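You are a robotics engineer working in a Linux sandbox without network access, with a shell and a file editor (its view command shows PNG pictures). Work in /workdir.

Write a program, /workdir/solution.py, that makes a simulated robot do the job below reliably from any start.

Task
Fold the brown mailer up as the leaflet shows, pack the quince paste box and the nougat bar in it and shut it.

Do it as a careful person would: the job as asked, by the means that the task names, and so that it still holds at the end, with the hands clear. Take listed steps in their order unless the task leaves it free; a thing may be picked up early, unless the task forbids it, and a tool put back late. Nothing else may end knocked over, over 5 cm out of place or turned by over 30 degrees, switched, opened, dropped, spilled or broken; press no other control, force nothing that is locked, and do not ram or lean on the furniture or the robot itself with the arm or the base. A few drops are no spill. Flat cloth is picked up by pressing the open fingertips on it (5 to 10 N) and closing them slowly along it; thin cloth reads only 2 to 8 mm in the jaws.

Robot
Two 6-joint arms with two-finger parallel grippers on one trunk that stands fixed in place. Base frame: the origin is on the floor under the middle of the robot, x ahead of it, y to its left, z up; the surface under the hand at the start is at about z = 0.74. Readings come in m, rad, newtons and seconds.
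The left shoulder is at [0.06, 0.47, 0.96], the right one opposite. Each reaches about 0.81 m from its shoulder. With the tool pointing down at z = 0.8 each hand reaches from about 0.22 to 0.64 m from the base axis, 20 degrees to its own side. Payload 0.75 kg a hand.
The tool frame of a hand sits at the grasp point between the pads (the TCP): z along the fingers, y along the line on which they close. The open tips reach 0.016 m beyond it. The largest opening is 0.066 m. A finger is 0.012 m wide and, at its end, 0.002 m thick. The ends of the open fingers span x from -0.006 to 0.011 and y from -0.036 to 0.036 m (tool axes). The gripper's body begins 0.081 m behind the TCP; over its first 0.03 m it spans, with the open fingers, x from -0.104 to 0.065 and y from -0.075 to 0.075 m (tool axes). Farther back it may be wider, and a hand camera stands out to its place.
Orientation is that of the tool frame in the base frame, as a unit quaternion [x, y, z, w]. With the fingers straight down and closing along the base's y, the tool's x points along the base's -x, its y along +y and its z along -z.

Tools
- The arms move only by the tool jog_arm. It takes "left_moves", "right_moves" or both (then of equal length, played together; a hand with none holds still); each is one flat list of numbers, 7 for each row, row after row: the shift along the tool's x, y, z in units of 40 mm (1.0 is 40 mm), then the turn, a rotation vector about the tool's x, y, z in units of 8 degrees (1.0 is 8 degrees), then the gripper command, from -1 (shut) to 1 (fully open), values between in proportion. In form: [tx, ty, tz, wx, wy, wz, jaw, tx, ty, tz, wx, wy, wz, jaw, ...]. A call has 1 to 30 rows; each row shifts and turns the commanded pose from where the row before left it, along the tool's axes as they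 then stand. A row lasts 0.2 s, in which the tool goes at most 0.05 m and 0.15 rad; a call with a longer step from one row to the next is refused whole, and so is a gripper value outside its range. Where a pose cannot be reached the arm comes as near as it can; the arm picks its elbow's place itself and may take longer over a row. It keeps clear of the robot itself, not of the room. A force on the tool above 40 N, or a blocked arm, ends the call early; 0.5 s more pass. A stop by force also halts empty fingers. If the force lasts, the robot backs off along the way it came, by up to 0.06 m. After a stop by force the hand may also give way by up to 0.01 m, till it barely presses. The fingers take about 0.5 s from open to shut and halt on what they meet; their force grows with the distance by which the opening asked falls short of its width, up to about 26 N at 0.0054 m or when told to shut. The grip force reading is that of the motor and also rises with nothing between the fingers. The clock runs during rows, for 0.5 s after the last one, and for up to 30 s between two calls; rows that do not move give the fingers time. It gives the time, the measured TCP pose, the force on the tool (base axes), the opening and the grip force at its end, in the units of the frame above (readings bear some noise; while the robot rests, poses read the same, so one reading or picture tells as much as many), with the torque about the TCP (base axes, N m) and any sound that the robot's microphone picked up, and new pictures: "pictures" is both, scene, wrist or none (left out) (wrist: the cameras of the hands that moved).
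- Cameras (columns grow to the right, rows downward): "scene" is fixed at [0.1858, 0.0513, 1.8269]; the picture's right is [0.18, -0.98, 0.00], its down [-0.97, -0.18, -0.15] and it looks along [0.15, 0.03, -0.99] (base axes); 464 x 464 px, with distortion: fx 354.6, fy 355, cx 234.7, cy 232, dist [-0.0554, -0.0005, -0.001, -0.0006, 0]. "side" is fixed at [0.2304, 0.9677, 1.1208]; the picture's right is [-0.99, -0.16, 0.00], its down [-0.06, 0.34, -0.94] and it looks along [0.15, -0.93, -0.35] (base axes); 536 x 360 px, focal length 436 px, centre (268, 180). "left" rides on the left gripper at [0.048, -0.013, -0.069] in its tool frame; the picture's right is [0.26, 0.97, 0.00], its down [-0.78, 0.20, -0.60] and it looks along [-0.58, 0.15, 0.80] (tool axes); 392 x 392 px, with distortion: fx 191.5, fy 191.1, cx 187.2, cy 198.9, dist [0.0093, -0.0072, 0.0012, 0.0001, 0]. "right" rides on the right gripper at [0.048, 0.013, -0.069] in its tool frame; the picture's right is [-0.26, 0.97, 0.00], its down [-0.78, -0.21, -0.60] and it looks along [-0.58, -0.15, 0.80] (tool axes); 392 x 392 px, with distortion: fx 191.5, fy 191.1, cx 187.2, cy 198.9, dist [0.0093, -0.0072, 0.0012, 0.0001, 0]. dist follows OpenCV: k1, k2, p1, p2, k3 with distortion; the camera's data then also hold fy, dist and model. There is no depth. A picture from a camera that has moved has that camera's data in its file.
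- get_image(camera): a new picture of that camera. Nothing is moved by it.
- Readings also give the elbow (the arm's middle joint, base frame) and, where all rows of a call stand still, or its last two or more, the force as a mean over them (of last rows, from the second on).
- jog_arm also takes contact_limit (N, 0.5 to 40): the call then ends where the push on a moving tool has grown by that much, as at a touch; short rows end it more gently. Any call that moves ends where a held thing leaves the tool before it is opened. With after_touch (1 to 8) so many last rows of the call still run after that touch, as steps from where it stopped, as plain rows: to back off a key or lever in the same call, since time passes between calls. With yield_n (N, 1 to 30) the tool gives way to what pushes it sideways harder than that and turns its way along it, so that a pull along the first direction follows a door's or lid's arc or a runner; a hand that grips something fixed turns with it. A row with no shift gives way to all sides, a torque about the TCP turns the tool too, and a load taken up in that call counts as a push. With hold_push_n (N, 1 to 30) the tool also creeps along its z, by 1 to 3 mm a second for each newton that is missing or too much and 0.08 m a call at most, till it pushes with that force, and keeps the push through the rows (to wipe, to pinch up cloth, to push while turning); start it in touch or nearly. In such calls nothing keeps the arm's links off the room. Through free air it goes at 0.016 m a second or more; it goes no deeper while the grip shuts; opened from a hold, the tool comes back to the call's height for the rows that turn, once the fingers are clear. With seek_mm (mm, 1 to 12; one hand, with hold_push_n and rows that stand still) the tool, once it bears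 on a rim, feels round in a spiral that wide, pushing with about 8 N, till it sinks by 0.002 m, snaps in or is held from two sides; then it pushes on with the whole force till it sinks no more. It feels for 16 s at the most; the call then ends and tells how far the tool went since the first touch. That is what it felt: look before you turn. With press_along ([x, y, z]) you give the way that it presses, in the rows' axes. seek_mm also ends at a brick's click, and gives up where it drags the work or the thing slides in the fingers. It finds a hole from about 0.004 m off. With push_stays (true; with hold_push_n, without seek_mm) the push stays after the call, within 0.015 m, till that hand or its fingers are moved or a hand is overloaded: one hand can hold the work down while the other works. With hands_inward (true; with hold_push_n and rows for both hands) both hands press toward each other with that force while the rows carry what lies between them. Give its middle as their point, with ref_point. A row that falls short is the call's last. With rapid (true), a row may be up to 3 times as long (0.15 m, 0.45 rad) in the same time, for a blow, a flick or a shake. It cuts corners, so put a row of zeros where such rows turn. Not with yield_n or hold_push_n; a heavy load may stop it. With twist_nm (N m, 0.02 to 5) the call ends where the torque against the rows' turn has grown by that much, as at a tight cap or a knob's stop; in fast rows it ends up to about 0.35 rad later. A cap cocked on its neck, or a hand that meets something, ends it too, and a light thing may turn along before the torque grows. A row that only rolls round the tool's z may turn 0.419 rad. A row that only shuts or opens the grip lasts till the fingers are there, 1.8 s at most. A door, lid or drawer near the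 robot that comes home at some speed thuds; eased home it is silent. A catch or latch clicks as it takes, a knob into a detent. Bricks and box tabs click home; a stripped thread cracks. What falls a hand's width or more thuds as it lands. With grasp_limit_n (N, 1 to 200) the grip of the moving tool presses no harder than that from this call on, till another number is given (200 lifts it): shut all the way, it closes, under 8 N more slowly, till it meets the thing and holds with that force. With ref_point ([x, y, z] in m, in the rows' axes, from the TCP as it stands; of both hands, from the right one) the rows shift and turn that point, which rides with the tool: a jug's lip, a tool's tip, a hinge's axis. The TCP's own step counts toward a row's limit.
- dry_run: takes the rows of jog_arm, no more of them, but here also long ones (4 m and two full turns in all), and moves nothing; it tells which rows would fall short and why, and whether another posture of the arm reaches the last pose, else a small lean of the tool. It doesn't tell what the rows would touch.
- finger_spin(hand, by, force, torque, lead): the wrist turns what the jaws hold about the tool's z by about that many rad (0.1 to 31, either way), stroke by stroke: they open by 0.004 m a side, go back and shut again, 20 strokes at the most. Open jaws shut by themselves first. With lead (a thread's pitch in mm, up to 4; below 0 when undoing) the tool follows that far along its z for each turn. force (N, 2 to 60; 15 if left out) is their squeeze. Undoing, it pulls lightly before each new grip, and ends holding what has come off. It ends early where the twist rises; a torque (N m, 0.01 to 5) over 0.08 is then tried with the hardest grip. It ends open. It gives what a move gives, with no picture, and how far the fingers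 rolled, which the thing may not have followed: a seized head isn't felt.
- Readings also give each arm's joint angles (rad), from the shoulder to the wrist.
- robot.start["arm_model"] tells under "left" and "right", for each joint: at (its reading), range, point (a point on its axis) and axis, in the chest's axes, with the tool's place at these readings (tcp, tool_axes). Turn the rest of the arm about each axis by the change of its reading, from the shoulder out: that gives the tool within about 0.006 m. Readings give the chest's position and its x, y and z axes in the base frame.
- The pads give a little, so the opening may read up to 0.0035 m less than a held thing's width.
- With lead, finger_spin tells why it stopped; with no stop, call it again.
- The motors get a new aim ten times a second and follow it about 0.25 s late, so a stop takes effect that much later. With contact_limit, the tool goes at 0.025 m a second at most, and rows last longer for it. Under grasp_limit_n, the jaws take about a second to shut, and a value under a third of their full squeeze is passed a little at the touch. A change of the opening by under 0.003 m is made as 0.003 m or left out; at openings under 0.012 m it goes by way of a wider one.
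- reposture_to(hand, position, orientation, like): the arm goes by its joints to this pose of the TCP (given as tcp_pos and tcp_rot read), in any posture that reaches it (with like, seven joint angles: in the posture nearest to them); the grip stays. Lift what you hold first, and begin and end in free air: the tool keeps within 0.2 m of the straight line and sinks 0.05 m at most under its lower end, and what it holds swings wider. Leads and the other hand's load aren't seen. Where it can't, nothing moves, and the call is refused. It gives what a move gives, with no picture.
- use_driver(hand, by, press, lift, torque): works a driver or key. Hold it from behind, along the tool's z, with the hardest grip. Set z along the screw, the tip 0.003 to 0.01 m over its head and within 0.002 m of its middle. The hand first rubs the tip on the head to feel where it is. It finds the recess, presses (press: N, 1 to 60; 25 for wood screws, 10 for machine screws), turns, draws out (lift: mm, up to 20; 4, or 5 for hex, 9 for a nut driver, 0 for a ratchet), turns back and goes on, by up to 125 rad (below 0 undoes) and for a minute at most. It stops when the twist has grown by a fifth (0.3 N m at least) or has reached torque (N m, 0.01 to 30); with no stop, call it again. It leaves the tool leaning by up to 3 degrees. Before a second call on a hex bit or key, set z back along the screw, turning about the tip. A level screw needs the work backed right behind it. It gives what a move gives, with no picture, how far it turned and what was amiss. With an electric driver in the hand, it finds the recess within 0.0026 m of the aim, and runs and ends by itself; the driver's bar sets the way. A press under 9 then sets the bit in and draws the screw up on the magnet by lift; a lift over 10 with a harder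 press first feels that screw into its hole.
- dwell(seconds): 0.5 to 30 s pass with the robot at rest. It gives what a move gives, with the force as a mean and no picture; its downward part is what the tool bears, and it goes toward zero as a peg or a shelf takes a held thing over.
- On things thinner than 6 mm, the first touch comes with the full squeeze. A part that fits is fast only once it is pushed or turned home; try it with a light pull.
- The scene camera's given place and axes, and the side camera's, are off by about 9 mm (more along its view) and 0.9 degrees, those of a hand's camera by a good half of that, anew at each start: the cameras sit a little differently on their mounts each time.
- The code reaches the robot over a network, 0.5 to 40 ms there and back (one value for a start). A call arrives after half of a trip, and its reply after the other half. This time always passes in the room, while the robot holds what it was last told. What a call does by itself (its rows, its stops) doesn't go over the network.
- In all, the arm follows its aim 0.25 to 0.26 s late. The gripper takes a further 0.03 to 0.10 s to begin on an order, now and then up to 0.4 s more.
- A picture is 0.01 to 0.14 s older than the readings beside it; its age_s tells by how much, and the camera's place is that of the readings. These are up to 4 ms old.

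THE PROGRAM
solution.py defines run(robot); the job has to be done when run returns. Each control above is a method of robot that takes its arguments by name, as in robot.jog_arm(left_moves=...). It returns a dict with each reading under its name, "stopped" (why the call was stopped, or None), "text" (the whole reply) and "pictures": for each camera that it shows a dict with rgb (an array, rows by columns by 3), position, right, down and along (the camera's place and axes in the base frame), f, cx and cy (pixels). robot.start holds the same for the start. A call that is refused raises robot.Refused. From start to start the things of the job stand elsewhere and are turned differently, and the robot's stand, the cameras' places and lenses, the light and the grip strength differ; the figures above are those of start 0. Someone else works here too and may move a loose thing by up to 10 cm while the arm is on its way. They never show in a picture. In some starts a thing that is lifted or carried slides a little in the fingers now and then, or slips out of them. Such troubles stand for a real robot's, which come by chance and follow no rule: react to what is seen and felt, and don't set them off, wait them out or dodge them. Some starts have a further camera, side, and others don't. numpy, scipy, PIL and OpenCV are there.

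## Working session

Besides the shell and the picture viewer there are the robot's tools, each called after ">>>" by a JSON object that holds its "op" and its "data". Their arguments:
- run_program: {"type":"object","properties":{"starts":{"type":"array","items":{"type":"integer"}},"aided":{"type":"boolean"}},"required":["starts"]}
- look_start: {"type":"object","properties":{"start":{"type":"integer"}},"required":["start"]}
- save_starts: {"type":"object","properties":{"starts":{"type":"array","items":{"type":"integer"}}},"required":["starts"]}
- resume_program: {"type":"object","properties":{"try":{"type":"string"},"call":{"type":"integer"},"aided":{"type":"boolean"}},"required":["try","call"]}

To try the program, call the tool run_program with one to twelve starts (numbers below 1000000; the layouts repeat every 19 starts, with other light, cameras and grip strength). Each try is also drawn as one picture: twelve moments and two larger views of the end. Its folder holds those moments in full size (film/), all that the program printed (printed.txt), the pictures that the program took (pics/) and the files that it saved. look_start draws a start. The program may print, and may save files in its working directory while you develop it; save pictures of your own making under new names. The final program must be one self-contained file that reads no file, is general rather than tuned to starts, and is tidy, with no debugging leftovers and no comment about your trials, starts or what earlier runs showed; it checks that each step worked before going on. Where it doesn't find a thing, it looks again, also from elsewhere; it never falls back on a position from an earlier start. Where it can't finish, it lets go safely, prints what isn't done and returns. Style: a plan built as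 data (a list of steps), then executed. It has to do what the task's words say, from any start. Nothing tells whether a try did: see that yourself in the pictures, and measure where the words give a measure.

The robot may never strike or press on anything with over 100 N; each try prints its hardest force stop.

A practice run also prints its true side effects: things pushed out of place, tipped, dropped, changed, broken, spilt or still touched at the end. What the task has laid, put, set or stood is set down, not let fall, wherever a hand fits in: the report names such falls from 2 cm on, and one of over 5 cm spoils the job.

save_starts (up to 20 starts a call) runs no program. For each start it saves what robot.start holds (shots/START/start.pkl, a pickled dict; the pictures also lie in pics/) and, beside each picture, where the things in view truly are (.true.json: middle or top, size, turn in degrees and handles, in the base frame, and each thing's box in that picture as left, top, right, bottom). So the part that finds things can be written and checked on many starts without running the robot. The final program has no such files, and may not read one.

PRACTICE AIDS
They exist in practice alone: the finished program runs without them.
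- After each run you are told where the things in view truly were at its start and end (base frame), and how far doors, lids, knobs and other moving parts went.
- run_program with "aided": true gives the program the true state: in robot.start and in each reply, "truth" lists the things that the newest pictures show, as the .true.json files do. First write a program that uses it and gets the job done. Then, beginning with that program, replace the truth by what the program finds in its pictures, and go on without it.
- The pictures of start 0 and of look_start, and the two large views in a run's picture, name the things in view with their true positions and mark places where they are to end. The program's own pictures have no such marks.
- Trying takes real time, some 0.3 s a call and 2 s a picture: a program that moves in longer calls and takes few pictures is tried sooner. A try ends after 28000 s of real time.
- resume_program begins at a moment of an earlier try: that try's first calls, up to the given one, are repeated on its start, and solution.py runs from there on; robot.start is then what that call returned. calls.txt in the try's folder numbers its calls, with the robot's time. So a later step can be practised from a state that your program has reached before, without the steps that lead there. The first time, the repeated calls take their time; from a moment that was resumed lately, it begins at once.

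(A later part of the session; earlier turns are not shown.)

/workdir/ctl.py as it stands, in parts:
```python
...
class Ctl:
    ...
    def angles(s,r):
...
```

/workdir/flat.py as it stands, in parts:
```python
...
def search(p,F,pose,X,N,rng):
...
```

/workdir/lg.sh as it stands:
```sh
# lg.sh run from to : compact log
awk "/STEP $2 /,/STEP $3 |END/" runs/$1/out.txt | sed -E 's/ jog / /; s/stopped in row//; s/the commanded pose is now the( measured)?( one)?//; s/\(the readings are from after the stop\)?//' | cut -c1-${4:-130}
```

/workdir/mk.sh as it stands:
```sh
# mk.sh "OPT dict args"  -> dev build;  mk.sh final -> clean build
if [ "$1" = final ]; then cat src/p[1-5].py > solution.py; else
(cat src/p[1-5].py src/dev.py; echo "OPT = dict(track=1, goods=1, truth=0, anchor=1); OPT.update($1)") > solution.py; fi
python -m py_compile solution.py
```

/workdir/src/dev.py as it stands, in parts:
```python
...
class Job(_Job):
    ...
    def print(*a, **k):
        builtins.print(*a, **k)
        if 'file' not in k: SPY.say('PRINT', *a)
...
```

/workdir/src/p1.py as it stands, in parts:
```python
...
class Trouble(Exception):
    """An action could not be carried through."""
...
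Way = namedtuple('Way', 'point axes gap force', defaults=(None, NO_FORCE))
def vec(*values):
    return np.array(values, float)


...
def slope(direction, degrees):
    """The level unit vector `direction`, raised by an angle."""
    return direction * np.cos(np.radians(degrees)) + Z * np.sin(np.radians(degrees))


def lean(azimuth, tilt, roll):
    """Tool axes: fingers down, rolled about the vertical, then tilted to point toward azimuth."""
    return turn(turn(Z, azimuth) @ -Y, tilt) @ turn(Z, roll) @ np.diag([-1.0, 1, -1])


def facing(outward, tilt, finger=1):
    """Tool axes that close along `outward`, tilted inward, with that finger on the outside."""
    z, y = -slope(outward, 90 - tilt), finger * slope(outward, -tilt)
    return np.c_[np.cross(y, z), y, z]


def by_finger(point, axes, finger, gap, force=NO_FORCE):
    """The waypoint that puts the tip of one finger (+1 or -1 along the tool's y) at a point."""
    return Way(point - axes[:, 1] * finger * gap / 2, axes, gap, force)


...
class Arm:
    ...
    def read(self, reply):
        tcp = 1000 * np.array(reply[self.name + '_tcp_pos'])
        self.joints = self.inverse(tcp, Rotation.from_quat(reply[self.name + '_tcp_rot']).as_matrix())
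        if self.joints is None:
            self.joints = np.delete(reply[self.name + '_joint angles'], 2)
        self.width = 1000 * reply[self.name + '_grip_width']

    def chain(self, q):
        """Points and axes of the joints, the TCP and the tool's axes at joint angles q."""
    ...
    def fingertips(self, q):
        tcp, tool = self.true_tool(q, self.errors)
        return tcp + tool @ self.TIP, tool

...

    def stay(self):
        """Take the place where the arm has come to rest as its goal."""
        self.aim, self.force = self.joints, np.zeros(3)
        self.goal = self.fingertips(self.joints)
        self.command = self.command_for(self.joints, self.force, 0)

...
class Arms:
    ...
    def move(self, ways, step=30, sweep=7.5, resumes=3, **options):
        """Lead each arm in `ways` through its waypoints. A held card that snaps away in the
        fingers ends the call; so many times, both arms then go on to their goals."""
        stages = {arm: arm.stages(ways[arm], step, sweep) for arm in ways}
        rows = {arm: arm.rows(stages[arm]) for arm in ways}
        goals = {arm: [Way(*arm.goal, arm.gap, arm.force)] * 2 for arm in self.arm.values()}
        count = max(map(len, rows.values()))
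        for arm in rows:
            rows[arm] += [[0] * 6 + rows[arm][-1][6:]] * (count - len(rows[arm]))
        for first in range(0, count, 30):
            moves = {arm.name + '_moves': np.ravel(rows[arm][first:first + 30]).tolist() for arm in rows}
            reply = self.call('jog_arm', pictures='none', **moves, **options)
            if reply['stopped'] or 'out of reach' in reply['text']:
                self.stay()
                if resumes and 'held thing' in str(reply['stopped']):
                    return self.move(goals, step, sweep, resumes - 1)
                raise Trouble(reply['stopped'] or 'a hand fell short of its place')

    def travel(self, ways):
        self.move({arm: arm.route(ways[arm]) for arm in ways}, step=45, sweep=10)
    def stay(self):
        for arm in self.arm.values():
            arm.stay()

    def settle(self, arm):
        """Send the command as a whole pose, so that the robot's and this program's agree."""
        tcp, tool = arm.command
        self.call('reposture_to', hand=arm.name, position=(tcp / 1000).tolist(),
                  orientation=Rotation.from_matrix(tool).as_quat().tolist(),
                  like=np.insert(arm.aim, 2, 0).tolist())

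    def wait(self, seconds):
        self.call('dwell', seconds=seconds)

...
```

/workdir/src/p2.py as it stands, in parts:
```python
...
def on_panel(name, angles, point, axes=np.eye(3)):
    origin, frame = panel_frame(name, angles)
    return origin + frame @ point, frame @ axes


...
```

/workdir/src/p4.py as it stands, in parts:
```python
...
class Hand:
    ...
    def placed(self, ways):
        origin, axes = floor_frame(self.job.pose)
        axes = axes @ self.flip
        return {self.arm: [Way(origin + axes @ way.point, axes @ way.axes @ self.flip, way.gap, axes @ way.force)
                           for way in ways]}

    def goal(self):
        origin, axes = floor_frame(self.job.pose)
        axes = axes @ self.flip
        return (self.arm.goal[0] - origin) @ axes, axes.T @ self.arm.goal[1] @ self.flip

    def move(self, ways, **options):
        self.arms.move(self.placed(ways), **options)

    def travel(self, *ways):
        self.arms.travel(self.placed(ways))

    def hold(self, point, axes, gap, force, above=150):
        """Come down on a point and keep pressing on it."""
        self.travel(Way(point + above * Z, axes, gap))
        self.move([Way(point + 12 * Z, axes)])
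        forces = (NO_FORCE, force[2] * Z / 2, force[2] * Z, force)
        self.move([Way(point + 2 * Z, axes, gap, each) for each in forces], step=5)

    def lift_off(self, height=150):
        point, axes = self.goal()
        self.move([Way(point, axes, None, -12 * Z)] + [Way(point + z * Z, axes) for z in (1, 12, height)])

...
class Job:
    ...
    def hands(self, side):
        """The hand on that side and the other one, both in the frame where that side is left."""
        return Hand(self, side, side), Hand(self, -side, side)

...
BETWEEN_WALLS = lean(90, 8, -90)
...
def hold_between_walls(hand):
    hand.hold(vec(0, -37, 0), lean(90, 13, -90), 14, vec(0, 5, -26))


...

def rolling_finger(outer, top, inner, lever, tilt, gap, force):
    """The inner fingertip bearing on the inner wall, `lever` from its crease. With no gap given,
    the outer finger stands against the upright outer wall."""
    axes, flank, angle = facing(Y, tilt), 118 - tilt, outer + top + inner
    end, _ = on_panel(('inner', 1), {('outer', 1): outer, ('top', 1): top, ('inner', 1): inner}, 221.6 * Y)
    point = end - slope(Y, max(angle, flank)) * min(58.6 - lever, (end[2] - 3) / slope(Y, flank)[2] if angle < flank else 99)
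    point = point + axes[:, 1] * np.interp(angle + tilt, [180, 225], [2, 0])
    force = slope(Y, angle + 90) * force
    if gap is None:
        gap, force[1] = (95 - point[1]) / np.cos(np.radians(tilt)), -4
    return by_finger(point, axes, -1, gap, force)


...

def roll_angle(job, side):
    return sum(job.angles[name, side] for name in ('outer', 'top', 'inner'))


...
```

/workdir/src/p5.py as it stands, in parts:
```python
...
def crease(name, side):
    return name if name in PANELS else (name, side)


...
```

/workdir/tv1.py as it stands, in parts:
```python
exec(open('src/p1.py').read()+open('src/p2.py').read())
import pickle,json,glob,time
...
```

```bash
cd /workdir && cat fake.py | head -70; grep -E "w[0-9]+ z|press|click" runs/041_start7/out.txt | sed -E 's/(BW|FW|L|LLW|RLW|[LR][BF]E|TF|LIW|LOW|LWT)=-?[0-9]+ ?//g; s/M\[[^]]*\] y-?[0-9]+ t-?[0-9]+//' | cut -c1-150 | head -14;  sh lg.sh 047_start2 8 9 150 | grep -v " rep " | grep -B12 -A3 "HEARD" | cut -c1-110 | head -40
```

```text
"""kinematic stand-in: checks reach and clearance of the travels"""
import sys,pickle,geo
exec(''.join(open(f'/workdir/src/p{i}.py').read() for i in range(1,6)).replace('print(','say('))
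GN={k:(k if isinstance(k,str) else {'front ear':'fear','back ear':'bear'}.get(k[0],k[0])+'LR'[k[1]<0]) for k in PANELS}
def say(*a): print('   !!',*a)
class R:
    Refused=KeyError;start=pickle.load(open('/workdir/shots/7/start.pkl','rb'))
class FA(Arms):
    def __init__(s,r): Arms.__init__(s,r);s.t=0;s.seg=[];s.trav=0;s.calls=0
    def call(s,*a,**k): s.t+=k.get('seconds',1)
    def travel(s,w): s.trav=1;Arms.travel(s,w);s.trav=0
    def view(s,a): return None
    def move(s,ways,step=30,sweep=7.5,**k):
        P={}
        for a,w in ways.items():
            qs=[];cf=a.command_for;a.command_for=lambda q,f,t:(qs.append(q),cf(q,f,t))[1]
            try: n=len(a.rows(a.stages(w,step,sweep)))
            finally: del a.command_for
            P[a]=qs;a.joints=a.aim
            if k.get('grasp_limit_n')==20: a.width=J.last.size[1]
        n=max(map(len,P.values()));s.t+=.2*n+.5;s.calls+=1;s.heard='click'
        for i in range(n): s.seg.append((s.trav,J.pose.copy(),{a:(P[a][min(i,len(P[a])-1)] if a in P else a.aim,a.gap,a in P) for a in s.arm.values()}))
def audit(name,A0,A1,lim=10):
    w={};reach=0;mar=9;seg=J.arms.seg;J.arms.seg=[]
    for i,(trav,pose,Q) in enumerate(seg):
        H={};o,M=floor_frame(pose)
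        for a,(q,gap,mv) in Q.items():
            p,Rr=a.fingertips(q);H[a.name[0]]=(geo.solid((p,Rr,gap/33-1),a.side),mv)
            reach=max(reach,np.linalg.norm(a.chain(q)[0][4]-a.shoulder));mar=min(mar,(q-a.LIMITS[0]).min(),(a.LIMITS[1]-q).min(),q[4])
        if i%2: continue
        W={'deck':geo.cub(-200,180,-700,700,773,834),'leaf':np.array([(594+d+t,y,740+d) for d in(0,230) for y in(-300,300) for t in(0,99)],float)}
        if trav:
            A={GN[k]:v for k,v in (A0 if i<len(seg)*.45 else A1).items()};W.update({k:geo.slab(k,A)@M.T+o for k in geo.P});W['goods']=geo.cub(200,520,-700,700,700,759)
        for h,(S,mv) in H.items():
            if mv:
                for k,v in S.items():
                    for n,b in W.items():
                        d=geo.dist(v,b)
                        if d<w.get(h+k+'/'+n,(lim,))[0]: w[h+k+'/'+n]=(round(d),round(i/len(seg),2))
        d=min((geo.dist(a,b),k+'|'+n) for k,a in H['l'][0].items() for n,b in H['r'][0].items())
        if d[0]<w.get('hands',(15,))[0]: w['hands']=(round(d[0]),d[1],round(i/len(seg),2))
    if w or reach>585 or mar<.15 or V: print(f'{name:32s} t={J.arms.t:.0f} reach {reach:.0f} margin {np.degrees(mar):.0f}',*[f'{k}{v}'.replace(' ','') for k,v in sorted(w.items(),key=lambda x:x[1][0])[:5]])
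V=len(sys.argv)>5
J=Job(R());J.arms=FA(R());x0,y0=float(sys.argv[1]),float(sys.argv[2])
G={QUINCE:Place(vec(x0+40,y0-370,749.5),100,QUINCE.size),NOUGAT:Place(vec(x0+40,y0+400,749),-40,NOUGAT.size)}
def meas(arm,g):
    J.last=G[g]
    if abs(arm.goal[0][1]-J.pose[1])<80 and arm.goal[0][2]>900: return Place(vec(*J.pose[:2],752),90,g.size)
    if np.linalg.norm(arm.goal[0][:2]-G[g].middle[:2])>90 and getattr(J,'took',0)==g: G[g]=G[g]._replace(middle=vec(*arm.goal[0][:2],749))
    if arm.goal[0][2]<800: J.took=g
    return G[g]
J.measure=meas
YAW=float(sys.argv[3]);DP=vec(*eval(sys.argv[4]))
def look(e):
    if J.pending[0].startswith('slide'): J.pose=vec(*(J.pose[:2]+DP),YAW)
    J.park();J.angles={**J.angles,**e}
J.look=look
J.pose=TABLE_MIDDLE;J.park();J.pose=vec(330,np.clip(y0/2,-50,50),0)
for x,y,z,*att in SURVEY:
    ways={}
    for side in(1,-1):
        way=Way(vec(x,y,z),lean(*att),OPEN);h=Hand(J,side,side);a=vec(50,240,150);ways.update(h.placed([Way(a,h.goal()[1]),Way(a,way.axes),way,way]))
    J.arms.travel(ways)
J.pose=vec(x0,y0,YAW);J.park();J.scene=1;audit('survey',J.angles,J.angles,45)
def wrap(st):
    def act(j,sub):
        A0=dict(j.angles);st.action(j,sub);j.pending=(st.name,A0)
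        if st.action is fold_ears: j.angles.update(front=83,back=82)
    return st._replace(action=act,needs=[wrap(n) for n in st.needs])
_look=look
434 resumed after w25 z12 L[28, 42, 2] e[-2.1, -0.4, 0.2] F[-2, 0, 6] R[35, -85, 13] e[2.3, 0.2, 1.3] F[-1, -1, 1] STOP stopped in row 2 (right hand):
436 w22 z12 R[1, -83, 13] e[1.3, 1.0, 1.1] F[6, 8, 0] |  RIW=79 ROW=89 RWT=87
438 w19 z12 R[1, -85, 13] e[0.0, 0.0, 0.0] F[-2, -2, 1] STOP stopped in row 2 (right hand): the held thing left the tool; the commanded pose is now th
439 w19 z12 again L[0, 45, 2] e[-1.7, -0.3, -0.0] F[-4, 6, 34] R[1, -85, 13] e[0.6, 0.8, 0.6] F[0, -2, 5] |  RIW=91 ROW=89 RWT=78
440 w16 z12 R[1, -89, 12] e[0.0, 0.0, 0.0] F[0, -1, -1] STOP stopped in row 2 (right hand): the held thing left the tool; the commanded pose is now th
441 w16 z12 again L[0, 44, 2] e[-1.3, -0.7, 0.1] F[-2, 3, 24] R[-3, -88, 7] e[-2.5, -0.7, -4.5] F[-5, -8, 2] |  RIW=99 ROW=90 RWT=80
442 w12 z12 R[-1, -90, 9] e[-1.2, -0.8, -3.4] F[6, 7, -2] heard: click, click |  RIW=99 ROW=90 RWT=80
444 w9 z12 R[-2, -90, 9] e[-1.7, 0.5, -3.1] F[5, 8, 0] |  RIW=100 ROW=90 RWT=81
452 press R[-2, -88, 65] e[-1.8, -0.1, -0.5] F[-4, -4, 9] |  RIW=89 ROW=90 RWT=90
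```

```bash
cd /workdir && nproc && python - <<'EOF'
import re
p=open('src/p1.py').read()
p=p.replace("""        self.width = 1000 * reply[self.name + '_grip_width']
""","""        self.width = 1000 * reply[self.name + '_grip_width']
        self.load = np.linalg.norm(reply[self.name + '_contact_force'])
""")
p=p.replace("""            if reply['stopped'] or 'out of reach' in reply['text']:
                self.stay()
                if resumes and 'held thing' in str(reply['stopped']):
                    return self.move(goals, step, sweep, resumes - 1)
                raise Trouble(reply['stopped'] or 'a hand fell short of its place')
""","""            if reply['stopped'] or 'out of reach' in reply['text']:
                for arm in self.arm.values() if reply['stopped'] else ways:
                    arm.stay()
                if resumes and 'held thing' in str(reply['stopped']):
                    return self.move(goals, step, sweep, resumes - 1)
                raise Trouble(reply['stopped'] or 'a hand fell short of its place')
""")
p=p.replace("""    def stay(self):
        for arm in self.arm.values():
            arm.stay()

""","")
open('src/p1.py','w').write(p)
p=open('src/p4.py').read()
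p=p.replace('''        """Come down on a point and keep pressing on it."""
''','''        """Come down on a point and keep pressing on it. The joints' friction keeps up the force
        when the motors then ease off to stay clear of the force limit."""
''')
p=p.replace("""        self.move([Way(point + 2 * Z, axes, gap, each) for each in forces], step=5)
""","""        self.move([Way(point + 2 * Z, axes, gap, each) for each in forces], step=5)
        if self.arm.load > 30:
            self.move([Way(point + 2 * Z, axes, gap, force + (self.arm.load - 29) * Z)])
""")
a=p.index('def rolling_finger'); b=p.index('def roll_angle')
p=p[:a]+'''def rolling_finger(outer, top, inner, lever, tilt, gap, push, pull=0):
    """The inner fingertip bearing on the inner wall, `lever` from its crease; it pushes on the wall
    and pulls along it. With no gap given, the outer finger stands against the upright outer wall."""
    axes, flank, angle = facing(Y, tilt), 118 - tilt, outer + top + inner
    end, _ = on_panel(('inner', 1), {('outer', 1): outer, ('top', 1): top, ('inner', 1): inner}, 221.6 * Y)
    room = (end[2] - 3) / slope(Y, flank)[2] if angle < flank else np.inf
    point = end - slope(Y, max(angle, flank)) * min(58.6 - lever, room)
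    point = point + axes[:, 1] * np.interp(angle + tilt, [180, 225], [2, 0])
    force = push * slope(Y, angle + 90) + pull * slope(Y, angle)
    if gap is None:
        gap, force[1] = (95 - point[1]) / np.cos(np.radians(tilt)), min(force[1], 0) - 3
    return by_finger(point, axes, -1, gap, force)


# The fingertip keeps its place on the inner wall till the outer wall stands. It then moves up to
# the inner wall's crease, because only from there does the stiffer crease beyond it bend too.
RAISING = [(0, 1, 23, 39, 40, 0, 0), (6, 4, 31, 39, 41, 0, 1), (13, 7, 38, 39, 42, 0, 2), (24, 10, 43, 39, 46, 0, 2),
           (40, 10, 42, 40, 52, 30, 3), (58, 10, 42, 41, 57, 58, 4), (76, 10, 42, 41, 57, 60, 4),
           (89, 8, 38, 41, 55, None, 2), (90, 5, 32, 25, 57, None, 1), (90, 5, 32, 12, 60, None, 1)]
CURLING = [(8, 8, 60, None, 3, 0), (20, 8, 57, None, 9, 3), (45, 8, 50, None, 11, 4), (75, 9, 40, None, 11, 3),
           (102, 10, 30, None, 10, 2)]
TUCKING = [(90, 97, 58, 22, 18, None, 6), (90, 92, 72, 34, 5, None, 3)]


def roll_side_wall(job, side):
    """Raise the outer wall, roll the inner wall over the ears, squeeze the two together so that
    the tabs find their slots, and press the roll down till they click."""
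    work, other = job.hands(side)
    down, across = lean(0, 0, 0), lean(0, 0, 90)
    hold_between_walls(other)
    job.arms.heard = ''
    if roll_angle(job, side) < 230:
        start, inner = rolling_finger(*RAISING[0]), job.angles['inner', side] + 17
        work.travel(start._replace(point=start.point + vec(0, 35, 80)))
        work.move([start._replace(point=start.point + vec(0, 25, 4))])
        for each in RAISING:
            work.move([rolling_finger(*each)], step=6, sweep=4)
        for top, *rest in CURLING:
            work.move([rolling_finger(90, top, max(inner, 42), *rest)] * 2, step=6, sweep=4)
        job.arms.wait(9)
        for each in TUCKING:
            work.move([rolling_finger(*each)], step=6, sweep=4)
    else:
        work.travel(by_finger(vec(0, 100, 120), down, 1, 40))
        work.move([by_finger(vec(0, 100, 28), down, 1, 40)], step=15)
    for gap, z in ((25, 28), (29, 20), (25, 18), (22, 16), (19, 14), (16, 12), (12, 10)):
        work.move([by_finger(vec(0, 95, z), facing(Y, max(0, gap - 16) / 3), 1, gap)] * 2, step=5)
    work.move([Way(vec(0, 90, 10), down, 0)] * 4)
    for force in (10, 17, 23, 29):
        if 'click' not in job.arms.heard and work.arm.load < 31:
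            work.move([Way(vec(0, 90, 9), down, 0, -force * Z)] * 2)
    work.move([Way(vec(0, 90, 9), down, 0)] * 2)
    work.move([Way(vec(0, 89, 11), down, 33)] * 3 + [Way(vec(0, 89, 120), down)], step=15)
    other.lift_off()
    other.travel(Way(vec(0, -200, 200), BETWEEN_WALLS))
    work.travel(Way(vec(0, 88, 120), across, 60))
    job.arms.settle(work.arm)
    work.move([Way(vec(0, 88, 75), across)], step=15)
    work.move([Way(vec(0, 88, 66), across, 60, -force * Z) for force in (0, 8, 16, 24, 24, 24, 10, 0)], step=4)
    work.move([Way(vec(0, 88, 150), across)])
    if 'click' in job.arms.heard:
        job.latched.add(side)


'''+p[b:]
open('src/p4.py','w').write(p)
EOF
sh mk.sh "track=0,goods=0,truth=1,resume=('048_start14',8)"; python fake.py 330 0 3 4,-2 | cut -c1-200
```

```text
2
survey                           t=74 reach 556 margin 20 lf+/goods(38,0.54) rf-/goods(38,0.54) ldummy/leaf(41,0.5) rdummy/leaf(41,0.5) ldummy/deck(43,0.42)
lift the back wall               t=166 reach 548 margin 16 rf-/lid(-27,0.47) rf-/tuck(-19,0.46) rrail/tuck(-19,0.46) rf+/lid(-9,0.46) rf-/wingR(-1,0.46)
fold the ears in                 t=378 reach 527 margin 13 lrail/deck(9,0.32)
roll a side wall in              t=600 reach 519 margin 24 hands(7,'rail|cam',0.58)
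roll a side wall in              t=718 reach 518 margin 25 hands(7,'cam|rail',0.59)
slide the mailer into place      t=856 reach 590 margin 10
pack the nougat bar              t=922 reach 586 margin 13
shut the lid                     t=1015 reach 555 margin 23 rf+/wingR(6,0.11) rf-/wingR(7,0.11)
1014.5999999999996 318
```

>>> {"op": "resume_program", "data": {"try": "048_start14", "call": 334, "aided": true}}

```text
start 14: the program ran to its end; ended at 1089 s after 223 calls; force stops 2, the hardest at 58 N; side effects: none; picture: runs/050_start14/film.png
truly, at the start (base frame, m): brown mailer middle [0.298, -0.08, 0.741], turned -90.0 degrees; quince paste box middle [0.308, -0.459, 0.749], turned 47.0 degrees; brown mailer inside top [0.302, -0.08, 0.743], turned -90.0 degrees; nougat bar middle [0.355, 0.318, 0.749], turned 179.0 degrees; brown mailer left back ear middle [0.385, 0.035, 0.741], turned to 0.0 degrees (shut 90.0, open 0.0); brown mailer left outer wall middle [0.298, 0.045, 0.741], turned to -0.0 degrees (shut 90.0, open 0.0); brown mailer left wall top middle [0.298, 0.08, 0.741], turned to 0.0 degrees (shut 90.0, open 0.0); brown mailer left inner wall middle [0.298, 0.114, 0.741], turned to 0.0 degrees (shut 90.0, open 0.0); brown mailer back wall middle [0.386, -0.08, 0.741], turned to -0.0 degrees (shut 90.0, open 0.0); brown mailer left lid wing middle [0.473, 0.025, 0.741], turned to 0.0 degrees (shut 90.0, open 0.0); brown mailer left front ear middle [0.211, 0.035, 0.741], turned to -0.0 degrees (shut 90.0, open 0.0); brown mailer lid middle [0.472, -0.08, 0.741], turned to -0.0 degrees (shut 90.0, open 0.0); brown mailer front wall middle [0.21, -0.08, 0.741], turned to 0.0 degrees (shut 90.0, open 0.0); brown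 mailer right back ear middle [0.385, -0.195, 0.741], turned to 0.0 degrees (shut 90.0, open 0.0); brown mailer tuck flap middle [0.555, -0.08, 0.741], turned to -0.0 degrees (shut 90.0, open 0.0); brown mailer right outer wall middle [0.298, -0.205, 0.741], turned to -0.0 degrees (shut 90.0, open 0.0)
truly, at the end (base frame, m): brown mailer middle [0.385, 0.018, 0.741], turned -88.0 degrees; quince paste box middle [0.308, -0.459, 0.749], turned 47.0 degrees; brown mailer inside top [0.389, 0.018, 0.743], turned -88.0 degrees; nougat bar middle [0.355, 0.318, 0.749], turned 179.0 degrees; brown mailer right lid wing middle [0.49, -0.083, 0.842], turned to 9.3 degrees (shut 90.0, open 0.0); brown mailer left lid wing middle [0.485, 0.127, 0.839], turned to 0.3 degrees (shut 90.0, open 0.0); brown mailer left inner wall middle [0.381, 0.122, 0.813], turned to 57.5 degrees (shut 90.0, open 0.0); brown mailer left wall top middle [0.38, 0.15, 0.795], turned to 42.0 degrees (shut 90.0, open 0.0); brown mailer right back ear middle [0.422, -0.073, 0.773], turned to 85.7 degrees (shut 90.0, open 0.0); brown mailer right inner wall middle [0.392, -0.176, 0.742], turned to -0.1 degrees (shut 90.0, open 0.0); brown mailer left outer wall middle [0.381, 0.131, 0.767], turned to 52.1 degrees (shut 90.0, open 0.0); brown mailer left back ear middle [0.415, 0.11, 0.773], turned to 87.3 degrees (shut 90.0, open 0.0); brown mailer right wall top middle [0.391, -0.142, 0.742], turned to -0.1 degrees (shut 90.0, open 0.0); brown mailer right front ear middle [0.355, -0.075, 0.773], turned to 85.3 degrees (shut 90.0, open 0.0); brown mailer left front ear middle [0.348, 0.109, 0.773], turned to 84.7 degrees (shut 90.0, open 0.0); brown mailer right outer wall middle [0.39, -0.107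, 0.742], turned to 0.1 degrees (shut 90.0, open 0.0)
truly, parts that move: brown mailer left back ear turns from 90 (shut) to 0 (open) degrees: 0 at the start, 0 to 125.9 on the way, 87.3 at the end; brown mailer left outer wall turns from 90 (shut) to 0 (open) degrees: -0 at the start, -0.1 to 91.2 on the way, 52.1 at the end; brown mailer left wall top turns from 90 (shut) to 0 (open) degrees: 0 at the start, -0.2 to 73.5 on the way, 42 at the end; brown mailer left inner wall turns from 90 (shut) to 0 (open) degrees: 0 at the start, 0 to 124 on the way, 57.5 at the end; brown mailer back wall turns from 90 (shut) to 0 (open) degrees: -0 at the start, -0 to 89.6 on the way, 86.4 at the end; brown mailer left lid wing turns from 90 (shut) to 0 (open) degrees: 0 at the start, 0 to 0.3 on the way, 0.3 at the end; brown mailer left front ear turns from 90 (shut) to 0 (open) degrees: -0 at the start, -0 to 128.2 on the way, 84.7 at the end; brown mailer lid turns from 90 (shut) to 0 (open) degrees: -0 at the start, -50 to -0 on the way, -48.3 at the end
roll a side wall in: stopped in row 3 (left hand): the force on the tool passed its limit at 58 N (the readings are from after the stop); the commanded pose is now the measured one
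roll a side wall in: stopped in row 3 (left hand): the force on the tool passed its limit at 42 N (the readings are from after the stop); the commanded pose is now the measured one
Stopped: 4 attempts to roll a side wall in have failed. Not done: roll a side wall in; roll a side wall in; fold a wing in; fold a wing in; pack the quince paste box; pack the nougat bar; fold the tuck flap; shut the lid
```

```bash
cd /workdir && sh lg.sh 050_start14 8 9 150 | grep -v " rep " | grep -vE "w14 \| $|R\[[0-9]+,-(19|21)" | sed -n '14,90p' | cut -c1-120
```

```text
  361 753s L[1,193,5] e[0.9,5.0,2.9] F31 w66 | 
  362 757s L[2,157,61] e[1.8,-0.5,5.0] F7 w66 | tL=8 iL=55
  363 759s L[1,197,44] e[0.6,-0.1,0.5] F8 w66 | tL=-0 iL=25
  364 761s L[0,198,165] e[0.1,0.6,0.7] F4 w66 | 
TRUE [379.  12.   3.] F=85 B=89 L=-48 feL=85 beL=87 iL=25 feR=86 beR=86 wR=9
  378 788s L[0,249,83] e[0.1,-0.4,-0.3] F3 w0 | 
  379 789s L[0,239,8] e[0.0,-0.8,0.4] F5 w0 | 
  380 790s L[0,215,3] e[-0.1,0.3,-0.5] F5 w0 | 
  381 792s L[1,203,28] e[1.2,-1.8,2.0] F3 w0 dP[0, 2, -1] | oL=5 tL=4 iL=33
  382 793s L[0,188,49] e[0.4,-2.0,2.3] F5 w0 dP[0, 2, -1] | oL=12 tL=7 iL=40
  383 795s L[1,167,69] e[0.6,-1.2,1.3] F4 w0 dP[0, 2, -1] | oL=23 tL=10 iL=48
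  384 796s L[1,155,74] e[1.0,-1.2,-0.0] F3 w30 dP[0, 2, -1] | oL=39
  385 798s L[-1,131,74] e[-1.0,-2.7,-0.2] F7 w58 dP[0, 2, -1] | oL=58
  386 799s L[-1,101,75] e[-1.2,-1.6,-0.8] F7 w61 dP[0, 2, -1] | oL=77 iL=45 feL=87
  387 801s L[-1,81,77] e[-0.8,0.2,-2.6] F7 w50 dP[0, 2, -1] | beL=90 oL=90 tL=7 iL=40 feL=90
  388 802s L[1,87,79] e[1.1,0.0,-0.3] F3 w28 dP[0, 2, -1] | beL=95 tL=5 iL=34 feL=92
  389 803s L[1,91,76] e[1.3,-0.2,2.1] F4 w16 dP[0, 2, -1] | iL=29
  390 804s L[1,91,73] e[1.0,-0.0,2.6] F10 w16 dP[0, 2, -1] | tL=7 iL=36
  391 805s L[1,90,70] e[0.8,-0.0,2.2] F10 w20 dP[0, 2, -1] | beL=98 tL=12 iL=44
  392 807s L[1,88,65] e[1.0,0.0,2.6] F8 w23 dP[0, 2, -1] | tL=18 iL=65
  393 808s L[1,86,58] e[0.7,0.0,2.0] F5 w23 dP[0, 2, -1] | beL=94 tL=47 iL=70
  394 810s L[1,87,55] e[1.0,-0.1,4.1] F3 w18 STOP  3 (left hand): the held thing left the tool;   dP[0, 2, -1] | beL=90 
  395 811s L[1,87,53] e[0.8,-0.1,2.0] F15 w18 R[1,-38,4] e[0.7,-0.8,2.0] F25 w14 dP[0, 2, -1] | tL=53 iL=98
  396 820s dwe dP[0, 2, -1] | 
  397 821s L[0,86,41] e[-0.2,0.5,-0.6] F11 w19 dP[0, 2, -1] | iL=109
  398 823s L[0,85,32] e[0.4,-0.4,0.4] F13 w19 dP[0, 2, -1] | tL=49 iL=115
  399 824s L[-1,83,26] e[-0.6,0.2,-2.2] F7 w26 dP[0, 2, -1] | tL=47 iL=112
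  400 825s L[0,81,19] e[-0.4,0.3,-2.4] F3 w29 dP[0, 2, -1] | 
  401 826s L[-1,83,17] e[-1.0,0.2,-1.5] F8 w25 dP[0, 2, -1] | iL=115
  402 827s L[0,85,14] e[-0.5,0.8,-2.0] F9 w20 dP[0, 2, -1] | iL=120
  403 829s L[-1,85,12] e[-1.3,-0.4,-2.3] F7 w20 dP[0, 2, -1] | 
  404 830s L[-1,87,11] e[-1.3,-0.3,-0.6] F8 w16 dP[0, 2, -1] | iL=124
  405 831s L[-1,89,9] e[-1.1,-0.1,-0.6] F1 w12 STOP  2 (left hand): the held thing left the tool;   dP[0, 2, -1] | tL=56
  406 832s L[-1,89,9] e[-0.7,0.2,-0.7] F6 w12 R[1,-38,4] e[1.0,-0.6,1.9] F38 w14 dP[0, 2, -1] | 
  407 833s L[0,91,9] e[-0.5,0.8,-0.8] F9 w8 dP[0, 2, -1] | tL=58
  408 834s L[0,91,9] e[-0.3,0.8,0.4] F11 w8 dP[0, 3, -1] | 
  409 835s L[0,91,9] e[-0.3,0.9,0.4] F18 w8 dP[0, 3, -1] | 
  410 836s L[0,91,9] e[-0.3,0.9,0.4] F26 w8 dP[0, 3, -1] | 
  411 837s L[0,91,9] e[-0.2,1.0,0.4] F28 w8 dP[0, 3, -1] | tL=60
  412 838s L[0,91,9] e[-0.4,1.0,0.1] F7 w8 dP[0, 3, -1] | 
  413 841s L[2,91,117] e[1.8,1.7,-3.1] F4 w33 dP[0, 3, -1] | beL=87 oL=52 tL=33 iL=72 feL=85
  414 843s R[-2,-37,151] e[-2.3,-0.1,-1.3] F4 w14 dP[-1, 2, -1] | 
  415 845s R[-3,-201,199] e[-2.8,-0.6,-0.7] F8 w14 dP[-1, 2, -1] | 
  416 848s L[0,89,117] e[0.4,0.9,-2.7] F7 w60 dP[-1, 2, -1] | 
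  418 850s L[-2,88,75] e[-1.7,-0.3,0.3] F4 w60 dP[-1, 2, -1] | oL=49 iL=79
  419 853s L[-1,86,68] e[-1.5,-2.5,2.4] F12 w60 dP[-1, 2, -1] | iL=86 feL=89
  420 854s L[0,89,151] e[-0.1,1.1,1.3] F4 w60 dP[-2, 2, 0] | iL=72 feL=84
TRUE [377.  14.   3.] F=86 B=88 L=-48 feL=84 beL=87 oL=48 tL=33 iL=72 feR=86 beR=86 wR=9
  432 878s L[1,251,83] e[0.6,0.9,-0.5] F4 w0 | 
  433 879s L[0,241,7] e[-0.2,1.0,-0.8] F4 w0 | 
  434 881s L[0,214,3] e[0.3,-0.1,-0.8] F6 w0 | 
  435 882s L[1,202,28] e[0.8,-2.7,2.1] F4 w0 | 
  436 884s L[1,188,49] e[1.0,-1.8,2.3] F3 w0 | 
  437 886s L[1,166,69] e[0.6,-2.3,2.2] F4 w0 | 
  438 887s L[-1,155,74] e[-0.6,-1.6,0.4] F2 w30 | 
  439 888s L[-1,130,74] e[-1.5,-3.3,-0.5] F6 w58 | 
  440 890s L[-1,101,74] e[-0.5,-0.9,-2.4] F6 w61 | oL=64
  441 892s L[-2,80,76] e[-1.7,-0.4,-3.9] F4 w50 | beL=90 oL=90 feL=90
  442 892s L[0,85,79] e[0.3,-1.9,0.3] F3 w28 | 
  443 893s L[0,89,78] e[0.1,-2.2,3.9] F4 w15 | 
  444 894s L[-1,90,61] e[-0.9,0.2,-1.6] F7 w22 | 
  445 895s L[-1,90,58] e[-1.0,1.4,-2.5] F2 w22 | tL=44 iL=80
  446 897s L[-1,90,56] e[-1.3,1.9,-0.3] F7 w19 STOP  3 (left hand): the held thing left the tool;   | oL=88 tL=48 iL=101
  447 898s L[-1,89,57] e[-0.9,0.4,0.1] F23 w20 R[0,-38,4] e[-0.3,-0.5,2.0] F29 w14 | tL=42 iL=105
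  448 900s L[-1,87,56] e[-0.9,-1.8,3.0] F8 w18 | oL=90 tL=59 iL=96
  449 902s L[-1,88,55] e[-1.0,-3.0,4.9] F8 w14 | tL=74 iL=99
  450 911s dwe | 
  451 913s L[0,84,38] e[-0.1,-1.3,-3.2] F9 w21 | tL=58
  452 914s L[0,84,30] e[0.2,-1.3,-0.7] F9 w19 | iL=105
  453 915s L[-1,83,27] e[-0.6,0.3,-2.1] F7 w26 | 
  454 916s L[-2,82,18] e[-1.5,1.1,-3.1] F5 w30 | 
  455 917s L[-2,83,16] e[-2.0,0.2,-3.1] F7 w26 | 
  456 918s L[-2,84,13] e[-1.7,0.1,-3.0] F8 w22 | iL=108
  457 919s L[-2,85,12] e[-1.6,-0.5,-2.1] F6 w19 | tL=61
  458 920s L[-2,87,9] e[-2.0,-0.5,-2.8] F7 w16 | iL=112
  459 921s L[-3,90,6] e[-2.6,0.8,-4.4] F4 w12 | tL=64 iL=116
  460 923s L[-3,90,5] e[-2.7,-0.2,-4.6] F11 w8 dP[1, 2, 0] | 
```

```bash
cd /workdir && grep -B5 "limit at" runs/050_start14/out.txt | grep -v PRINT | cut -c1-130; python - <<'EOF'
p=open('src/p4.py').read()
a=p.index('# The fingertip keeps its place'); b=p.index('def roll_side_wall')
p=p[:a]+'''# The fingertip keeps its place on the inner wall till the outer wall stands, then goes up to the
# inner wall's crease. The stiffer crease beyond that one bends only under a fingertip that starts
# from there and keeps sliding away from it.
RAISING = [(0, 1, 23, 39, 40, 0, 0), (6, 4, 31, 39, 41, 0, 1), (13, 7, 38, 39, 42, 0, 2), (24, 10, 43, 39, 46, 0, 2),
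           (40, 10, 42, 40, 52, 30, 3), (58, 10, 42, 41, 57, 58, 4), (76, 10, 42, 41, 57, 60, 4),
           (89, 8, 38, 41, 56, None, 2), (90, 6, 36, 24, 64, None, 1), (90, 6, 36, 12, 69, None, 1)]
CURLING = [(7, 6.5, 70, None, 3, 0), (20, 8.5, 62, None, 9, 6), (45, 12, 50, None, 10, 7), (75, 15.5, 40, None, 9, 6),
           (100, 19, 28, None, 8, 4)]
TUCKING = [(90, 97, 58, 26, 18, None, 6), (90, 92, 72, 35, 5, None, 3)]


'''+p[b:]
open('src/p4.py','w').write(p)
EOF
python fake.py 330 0 3 4,-2 v | grep roll | cut -c1-200; sh mk.sh "track=0,goods=0,truth=1,resume=('048_start14',8)"
```

```text
  502 990s jog L[1,79,70] e[0.9,-12.0,19.0] F10 w9 | feL=93
  503 999s dwe | 
  504 1000s jog L[2,70,70] e[1.6,-15.3,29.1] F33 w20 | beL=115 oL=63 tL=40 iL=78 feL=113
  505 1002s jog L[2,67,68] e[1.8,-18.3,36.4] F39 w21 | beL=122 feL=121 F=87
  506 1003s jog L[2,64,67] e[1.9,-18.0,38.7] F38 w25 | beL=124 feL=124
  507 1004s jog L[2,62,68] e[1.6,-19.0,46.7] F8 w30 STOP stopped in row 3 (left hand): the force on the tool passed its limit at 5
--
  537 1054s jog L[1,86,77] e[0.9,-2.7,16.3] F27 w20 dP[1, 2, 0] | 
  538 1055s jog L[1,85,76] e[1.2,-3.3,19.2] F32 w20 dP[1, 2, 0] | 
  539 1056s jog L[1,85,73] e[1.4,-4.0,20.6] F31 w16 dP[1, 2, 0] | 
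  540 1057s jog L[2,86,71] e[2.2,-5.2,20.5] F25 w10 | tL=58 iL=60
  541 1067s dwe dP[2, 1, -1] | 
  542 1068s jog L[4,80,73] e[3.8,-5.5,31.8] F9 w20 STOP stopped in row 3 (left hand): the force on the tool passed its limit at 42
roll a side wall in              t=601 reach 519 margin 24 hands(7,'rail|cam',0.58)
roll a side wall in              t=719 reach 518 margin 25 hands(7,'cam|rail',0.59)
```

```bash
cd /workdir && python - <<'EOF'
import re,glob
for r in ('047_start2','048_start3','048_start14'):
    st=None
    for l in open(f'runs/{r}/out.txt'):
        if l.startswith('STEP') or l.startswith('NEED'): st=l.strip()[:34]
        m=re.findall(r'([LR])\[[^]]*\] e\[([^]]*)\] F(\d+)',l)
        if len(m)==1 and ' jog ' in l and 'STOP' not in l:
            e=[float(x) for x in m[0][1].split(',')];n=sum(x*x for x in e)**.5
            if n>7.5 and not re.search(r'\[-?\d+,-?\d+,(1[4-9]\d|2\d\d)\]',l) and not st.startswith('STEP 8') and 'NEED' not in st[:0]: print(r[:3],st,l.strip()[:70])
EOF
```

```text
047 STEP 16 roll a side wall in call 3 355 759s jog R[-4,-90,67] e[-4.2,-0.2,-6.9] F6 w21 | iR=53 tR=-0 oR=8
047 STEP 16 roll a side wall in call 3 356 760s jog R[-3,-88,56] e[-2.8,-3.6,-9.0] F6 w24 |
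047 STEP 16 roll a side wall in call 3 357 761s jog R[-1,-89,47] e[-1.4,-4.6,-8.8] F4 w24 | feR=80 F=91
047 STEP 16 roll a side wall in call 3 358 762s jog R[-2,-97,37] e[-1.7,-11.1,-11.3] F3 w20 |
047 STEP 16 roll a side wall in call 3 360 772s jog R[-1,-92,34] e[-0.7,-7.7,-6.2] F6 w20 |
047 STEP 16 roll a side wall in call 3 403 840s jog R[-3,-89,55] e[-3.5,-4.0,-9.4] F4 w24 |
047 STEP 16 roll a side wall in call 3 404 841s jog R[-2,-89,47] e[-2.3,-5.5,-9.4] F2 w24 |
047 STEP 16 roll a side wall in call 3 405 842s jog R[-1,-96,38] e[-1.2,-10.7,-10.2] F3 w21 |
047 STEP 16 roll a side wall in call 3 407 851s jog R[0,-92,34] e[0.0,-7.8,-5.9] F6 w21 |
047 STEP 16 roll a side wall in call 3 445 910s jog R[-3,-88,54] e[-2.9,-3.3,-10.3] F4 w24 |
047 STEP 16 roll a side wall in call 3 449 922s jog R[0,-92,33] e[0.3,-7.4,-7.1] F7 w22 | beR=80 feR=80
047 STEP 16 roll a side wall in call 3 491 989s jog R[-3,-88,67] e[-3.5,1.4,-7.0] F5 w21 |
047 STEP 16 roll a side wall in call 3 492 990s jog R[-3,-88,54] e[-3.1,-3.2,-10.3] F5 w24 |
047 STEP 16 roll a side wall in call 3 494 992s jog R[-2,-95,36] e[-2.3,-9.8,-12.4] F2 w20 | feR=80
047 STEP 16 roll a side wall in call 3 496 1001s jog R[0,-91,33] e[0.4,-7.0,-6.5] F6 w20 |
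048 NEED raise the front wall call 133 141 277s jog L[-49,-20,46] e[12.0,8.3,-4.4] F8 w66 dP[2, 1, -2] | F=64
048 STEP 5 fold the back wall up call  179 366s jog L[44,65,99] e[-6.6,-1.4,-6.2] F9 w2 dP[-3, 0, -1] | beL=-
048 STEP 5 fold the back wall up call  181 369s jog L[14,65,98] e[2.8,-1.3,9.0] F30 w2 dP[-3, 0, 0] | beL=-22
048 NEED raise a side wall call 267 299 655s jog L[0,84,81] e[0.1,-5.7,6.4] F13 w20 | iL=50 oL=86 feL=89
048 NEED raise a side wall call 267 300 656s jog L[0,78,80] e[0.1,-6.9,15.9] F24 w21 | iL=48 tL=18 oL=90
048 NEED raise a side wall call 267 301 656s jog L[0,77,72] e[0.0,-7.2,15.7] F22 w22 | iL=43 tL=83 oL=86
048 NEED raise a side wall call 267 302 658s jog L[0,76,71] e[0.2,-9.3,22.9] F27 w21 | iL=36 tL=89
048 NEED raise a side wall call 267 304 667s jog L[1,74,67] e[0.9,-10.7,26.9] F30 w21 | iL=36 tL=99 oL=89
048 NEED raise a side wall call 267 305 669s jog L[1,73,63] e[1.1,-11.8,32.1] F35 w18 | iL=47
048 NEED raise a side wall call 267 306 670s jog L[1,69,62] e[1.4,-13.7,34.2] F38 w26 | iL=51
048 NEED raise a side wall call 267 361 763s jog L[-1,81,72] e[-0.7,-2.6,15.9] F34 w23 | beL=128 oL=63 feL
048 NEED raise a side wall call 267 389 811s jog L[0,82,72] e[-0.2,-2.4,15.9] F36 w23 | beL=125 oL=63 feL=
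048 NEED raise the front wall call 133 141 282s jog R[-81,28,28] e[-20.6,-0.3,-22.6] F17 w66 OUT OF REACH | F
048 NEED raise the front wall call 133 142 283s jog L[31,57,6] e[0.2,-51.4,-108.4] F31 w0 OUT OF REACH |
048 NEED raise the front wall call 133 143 286s jog L[8,115,62] e[-22.9,6.4,-52.2] F8 w0 dP[44, 25, 19] | F=1
048 NEED raise the front wall call 133 144 287s jog L[16,110,137] e[-15.1,1.8,-52.7] F4 w0 dP[44, 26, 18] |
048 NEED slide the mailer into place c 194 371s jog R[-52,20,39] e[8.6,-7.9,-11.1] F14 w66 dP[2, -2, 0] | F=6
048 NEED slide the mailer into place c 281 537s jog R[12,-65,97] e[0.3,1.4,7.8] F30 w2 dP[-14, 2, 1] | B=146 
048 NEED raise a side wall call 356 389 809s jog L[0,82,74] e[0.4,-2.5,9.8] F24 w22 | beL=92 oL=78 iL=108
048 NEED raise a side wall call 356 390 810s jog L[1,76,73] e[0.5,-7.7,16.8] F26 w24 | oL=84 iL=115
048 NEED raise a side wall call 356 391 811s jog L[0,76,71] e[0.5,-9.5,23.4] F35 w18 | beL=89 tL=15 iL=112
048 NEED raise a side wall call 356 393 821s jog L[1,72,66] e[1.1,-11.8,26.1] F26 w20 | oL=86 tL=51
048 NEED raise a side wall call 356 394 822s jog L[1,69,59] e[1.1,-15.9,27.8] F25 w20 | oL=88 tL=77 iL=71 
048 NEED raise a side wall call 356 395 823s jog L[1,66,54] e[0.9,-16.2,26.4] F23 w24 | tL=98 iL=54
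048 NEED raise a side wall call 356 422 870s jog L[-3,86,72] e[-2.5,1.2,7.4] F31 w24 | beL=114 oL=57 tL=68
048 NEED raise a side wall call 356 449 918s jog L[-2,86,72] e[-2.1,1.5,7.3] F31 w24 | beL=114 oL=58 tL=69
048 NEED raise a side wall call 356 476 965s jog L[-3,85,72] e[-2.8,0.0,7.5] F34 w24 | beL=118 oL=58 tL=67
048 NEED raise a side wall call 356 477 966s jog L[-2,82,72] e[-2.3,-2.1,16.5] F39 w24 | beL=134 oL=60 tL=
```

```bash
cd /workdir && python - <<'EOF'
p=open('src/p4.py').read()
p=p.replace('''    def travel(self, *ways):
        self.arms.travel(self.placed(ways))
''','''    def follow(self, ways, **options):
        """Go from waypoint to waypoint, and give up if the fingers get stuck on something."""
        for way in ways:
            self.move([way, way], **options)
            if np.linalg.norm(self.arm.fingertips(self.arm.joints)[0] - self.arm.goal[0]) > 11:
                raise Trouble('the fingers are stuck')

    def travel(self, *ways):
        self.arms.travel(self.placed(ways))
''')
p=p.replace('''        for each in RAISING:
            work.move([rolling_finger(*each)], step=6, sweep=4)
        for top, *rest in CURLING:
            work.move([rolling_finger(90, top, max(inner, 42), *rest)] * 2, step=6, sweep=4)
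        job.arms.wait(9)
        for each in TUCKING:
            work.move([rolling_finger(*each)], step=6, sweep=4)
''','''        work.follow([rolling_finger(*each) for each in RAISING]
                    + [rolling_finger(90, top, max(inner, 42), *rest) for top, *rest in CURLING], step=6, sweep=4)
        job.arms.wait(9)
        work.follow([rolling_finger(*each) for each in TUCKING], step=6, sweep=4)
''')
p=p.replace('''    for gap, z in ((25, 28), (29, 20), (25, 18), (22, 16), (19, 14), (16, 12), (12, 10)):
        work.move([by_finger(vec(0, 95, z), facing(Y, max(0, gap - 16) / 3), 1, gap)] * 2, step=5)
''','''    work.follow([by_finger(vec(0, 95, z), facing(Y, max(0, gap - 16) / 3), 1, gap)
                 for gap, z in ((25, 28), (29, 20), (25, 18), (22, 16), (19, 14), (16, 12), (12, 10))], step=5)
''')
open('src/p4.py','w').write(p)
EOF
sh mk.sh "track=0,goods=0,truth=1,resume=('048_start14',8)"
```

```text
(no output)
```

>>> {"op": "resume_program", "data": {"try": "048_start14", "call": 334, "aided": true}}

```text
start 14: the program ran to its end; ended at 1337 s after 358 calls; force stops 1, the hardest at 40 N; side effects: none; picture: runs/051_start14/film.png
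truly, at the start (base frame, m): brown mailer middle [0.298, -0.08, 0.741], turned -90.0 degrees; quince paste box middle [0.308, -0.459, 0.749], turned 47.0 degrees; brown mailer inside top [0.302, -0.08, 0.743], turned -90.0 degrees; nougat bar middle [0.355, 0.318, 0.749], turned 179.0 degrees; brown mailer left back ear middle [0.385, 0.035, 0.741], turned to 0.0 degrees (shut 90.0, open 0.0); brown mailer left outer wall middle [0.298, 0.045, 0.741], turned to -0.0 degrees (shut 90.0, open 0.0); brown mailer left wall top middle [0.298, 0.08, 0.741], turned to 0.0 degrees (shut 90.0, open 0.0); brown mailer left inner wall middle [0.298, 0.114, 0.741], turned to 0.0 degrees (shut 90.0, open 0.0); brown mailer back wall middle [0.386, -0.08, 0.741], turned to -0.0 degrees (shut 90.0, open 0.0); brown mailer left lid wing middle [0.473, 0.025, 0.741], turned to 0.0 degrees (shut 90.0, open 0.0); brown mailer left front ear middle [0.211, 0.035, 0.741], turned to -0.0 degrees (shut 90.0, open 0.0); brown mailer lid middle [0.472, -0.08, 0.741], turned to -0.0 degrees (shut 90.0, open 0.0); brown mailer front wall middle [0.21, -0.08, 0.741], turned to 0.0 degrees (shut 90.0, open 0.0); brown mailer right back ear middle [0.385, -0.195, 0.741], turned to 0.0 degrees (shut 90.0, open 0.0); brown mailer tuck flap middle [0.555, -0.08, 0.741], turned to -0.0 degrees (shut 90.0, open 0.0); brown mailer right outer wall middle [0.298, -0.205, 0.741], turned to -0.0 degrees (shut 90.0, open 0.0)
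truly, at the end (base frame, m): brown mailer middle [0.374, 0.007, 0.741], turned -88.0 degrees; quince paste box middle [0.308, -0.459, 0.749], turned 47.0 degrees; brown mailer inside top [0.378, 0.007, 0.743], turned -88.0 degrees; nougat bar middle [0.355, 0.318, 0.749], turned 179.0 degrees; brown mailer right lid wing middle [0.475, -0.095, 0.843], turned to 9.6 degrees (shut 90.0, open 0.0); brown mailer left lid wing middle [0.469, 0.116, 0.84], turned to 0.2 degrees (shut 90.0, open 0.0); brown mailer right wall top middle [0.379, -0.126, 0.794], turned to 41.4 degrees (shut 90.0, open 0.0); brown mailer right inner wall middle [0.378, -0.096, 0.806], turned to 71.6 degrees (shut 90.0, open 0.0); brown mailer left wall top middle [0.37, 0.097, 0.805], turned to 89.9 degrees (shut 90.0, open 0.0); brown mailer right outer wall middle [0.378, -0.107, 0.766], turned to 51.0 degrees (shut 90.0, open 0.0); brown mailer right back ear middle [0.409, -0.084, 0.772], turned to 86.0 degrees (shut 90.0, open 0.0); brown mailer left back ear middle [0.402, 0.098, 0.772], turned to 89.5 degrees (shut 90.0, open 0.0); brown mailer left outer wall middle [0.37, 0.1, 0.773], turned to 89.6 degrees (shut 90.0, open 0.0); brown mailer left inner wall middle [0.37, 0.093, 0.774], turned to 89.4 degrees (shut 90.0, open 0.0); brown mailer right front ear middle [0.345, -0.086, 0.772], turned to 85.8 degrees (shut 90.0, open 0.0); brown mailer left front ear middle [0.338, 0.095, 0.772], turned to 89.5 degrees (shut 90.0, open 0.0)
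truly, parts that move: brown mailer left back ear turns from 90 (shut) to 0 (open) degrees: 0 at the start, 0 to 102.7 on the way, 89.5 at the end; brown mailer left outer wall turns from 90 (shut) to 0 (open) degrees: -0 at the start, -0.1 to 90.8 on the way, 89.6 at the end; brown mailer left wall top turns from 90 (shut) to 0 (open) degrees: 0 at the start, 0 to 98 on the way, 89.9 at the end; brown mailer left inner wall turns from 90 (shut) to 0 (open) degrees: 0 at the start, 0 to 111.1 on the way, 89.4 at the end; brown mailer back wall turns from 90 (shut) to 0 (open) degrees: -0 at the start, -0 to 90.5 on the way, 89.1 at the end; brown mailer left lid wing turns from 90 (shut) to 0 (open) degrees: 0 at the start, 0 to 0.3 on the way, 0.2 at the end; brown mailer left front ear turns from 90 (shut) to 0 (open) degrees: -0 at the start, -0 to 95.7 on the way, 89.5 at the end; brown mailer lid turns from 90 (shut) to 0 (open) degrees: -0 at the start, -50.1 to -0 on the way, -49.2 at the end
raise a side wall: stopped in row 3 (right hand): the force on the tool passed its limit at 40 N (the readings are from after the stop); the commanded pose is now the measured one
Stopped: 4 attempts to roll a side wall in have failed. Not done: roll a side wall in; fold a wing in; fold a wing in; pack the quince paste box; pack the nougat bar; fold the tuck flap; shut the lid
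```

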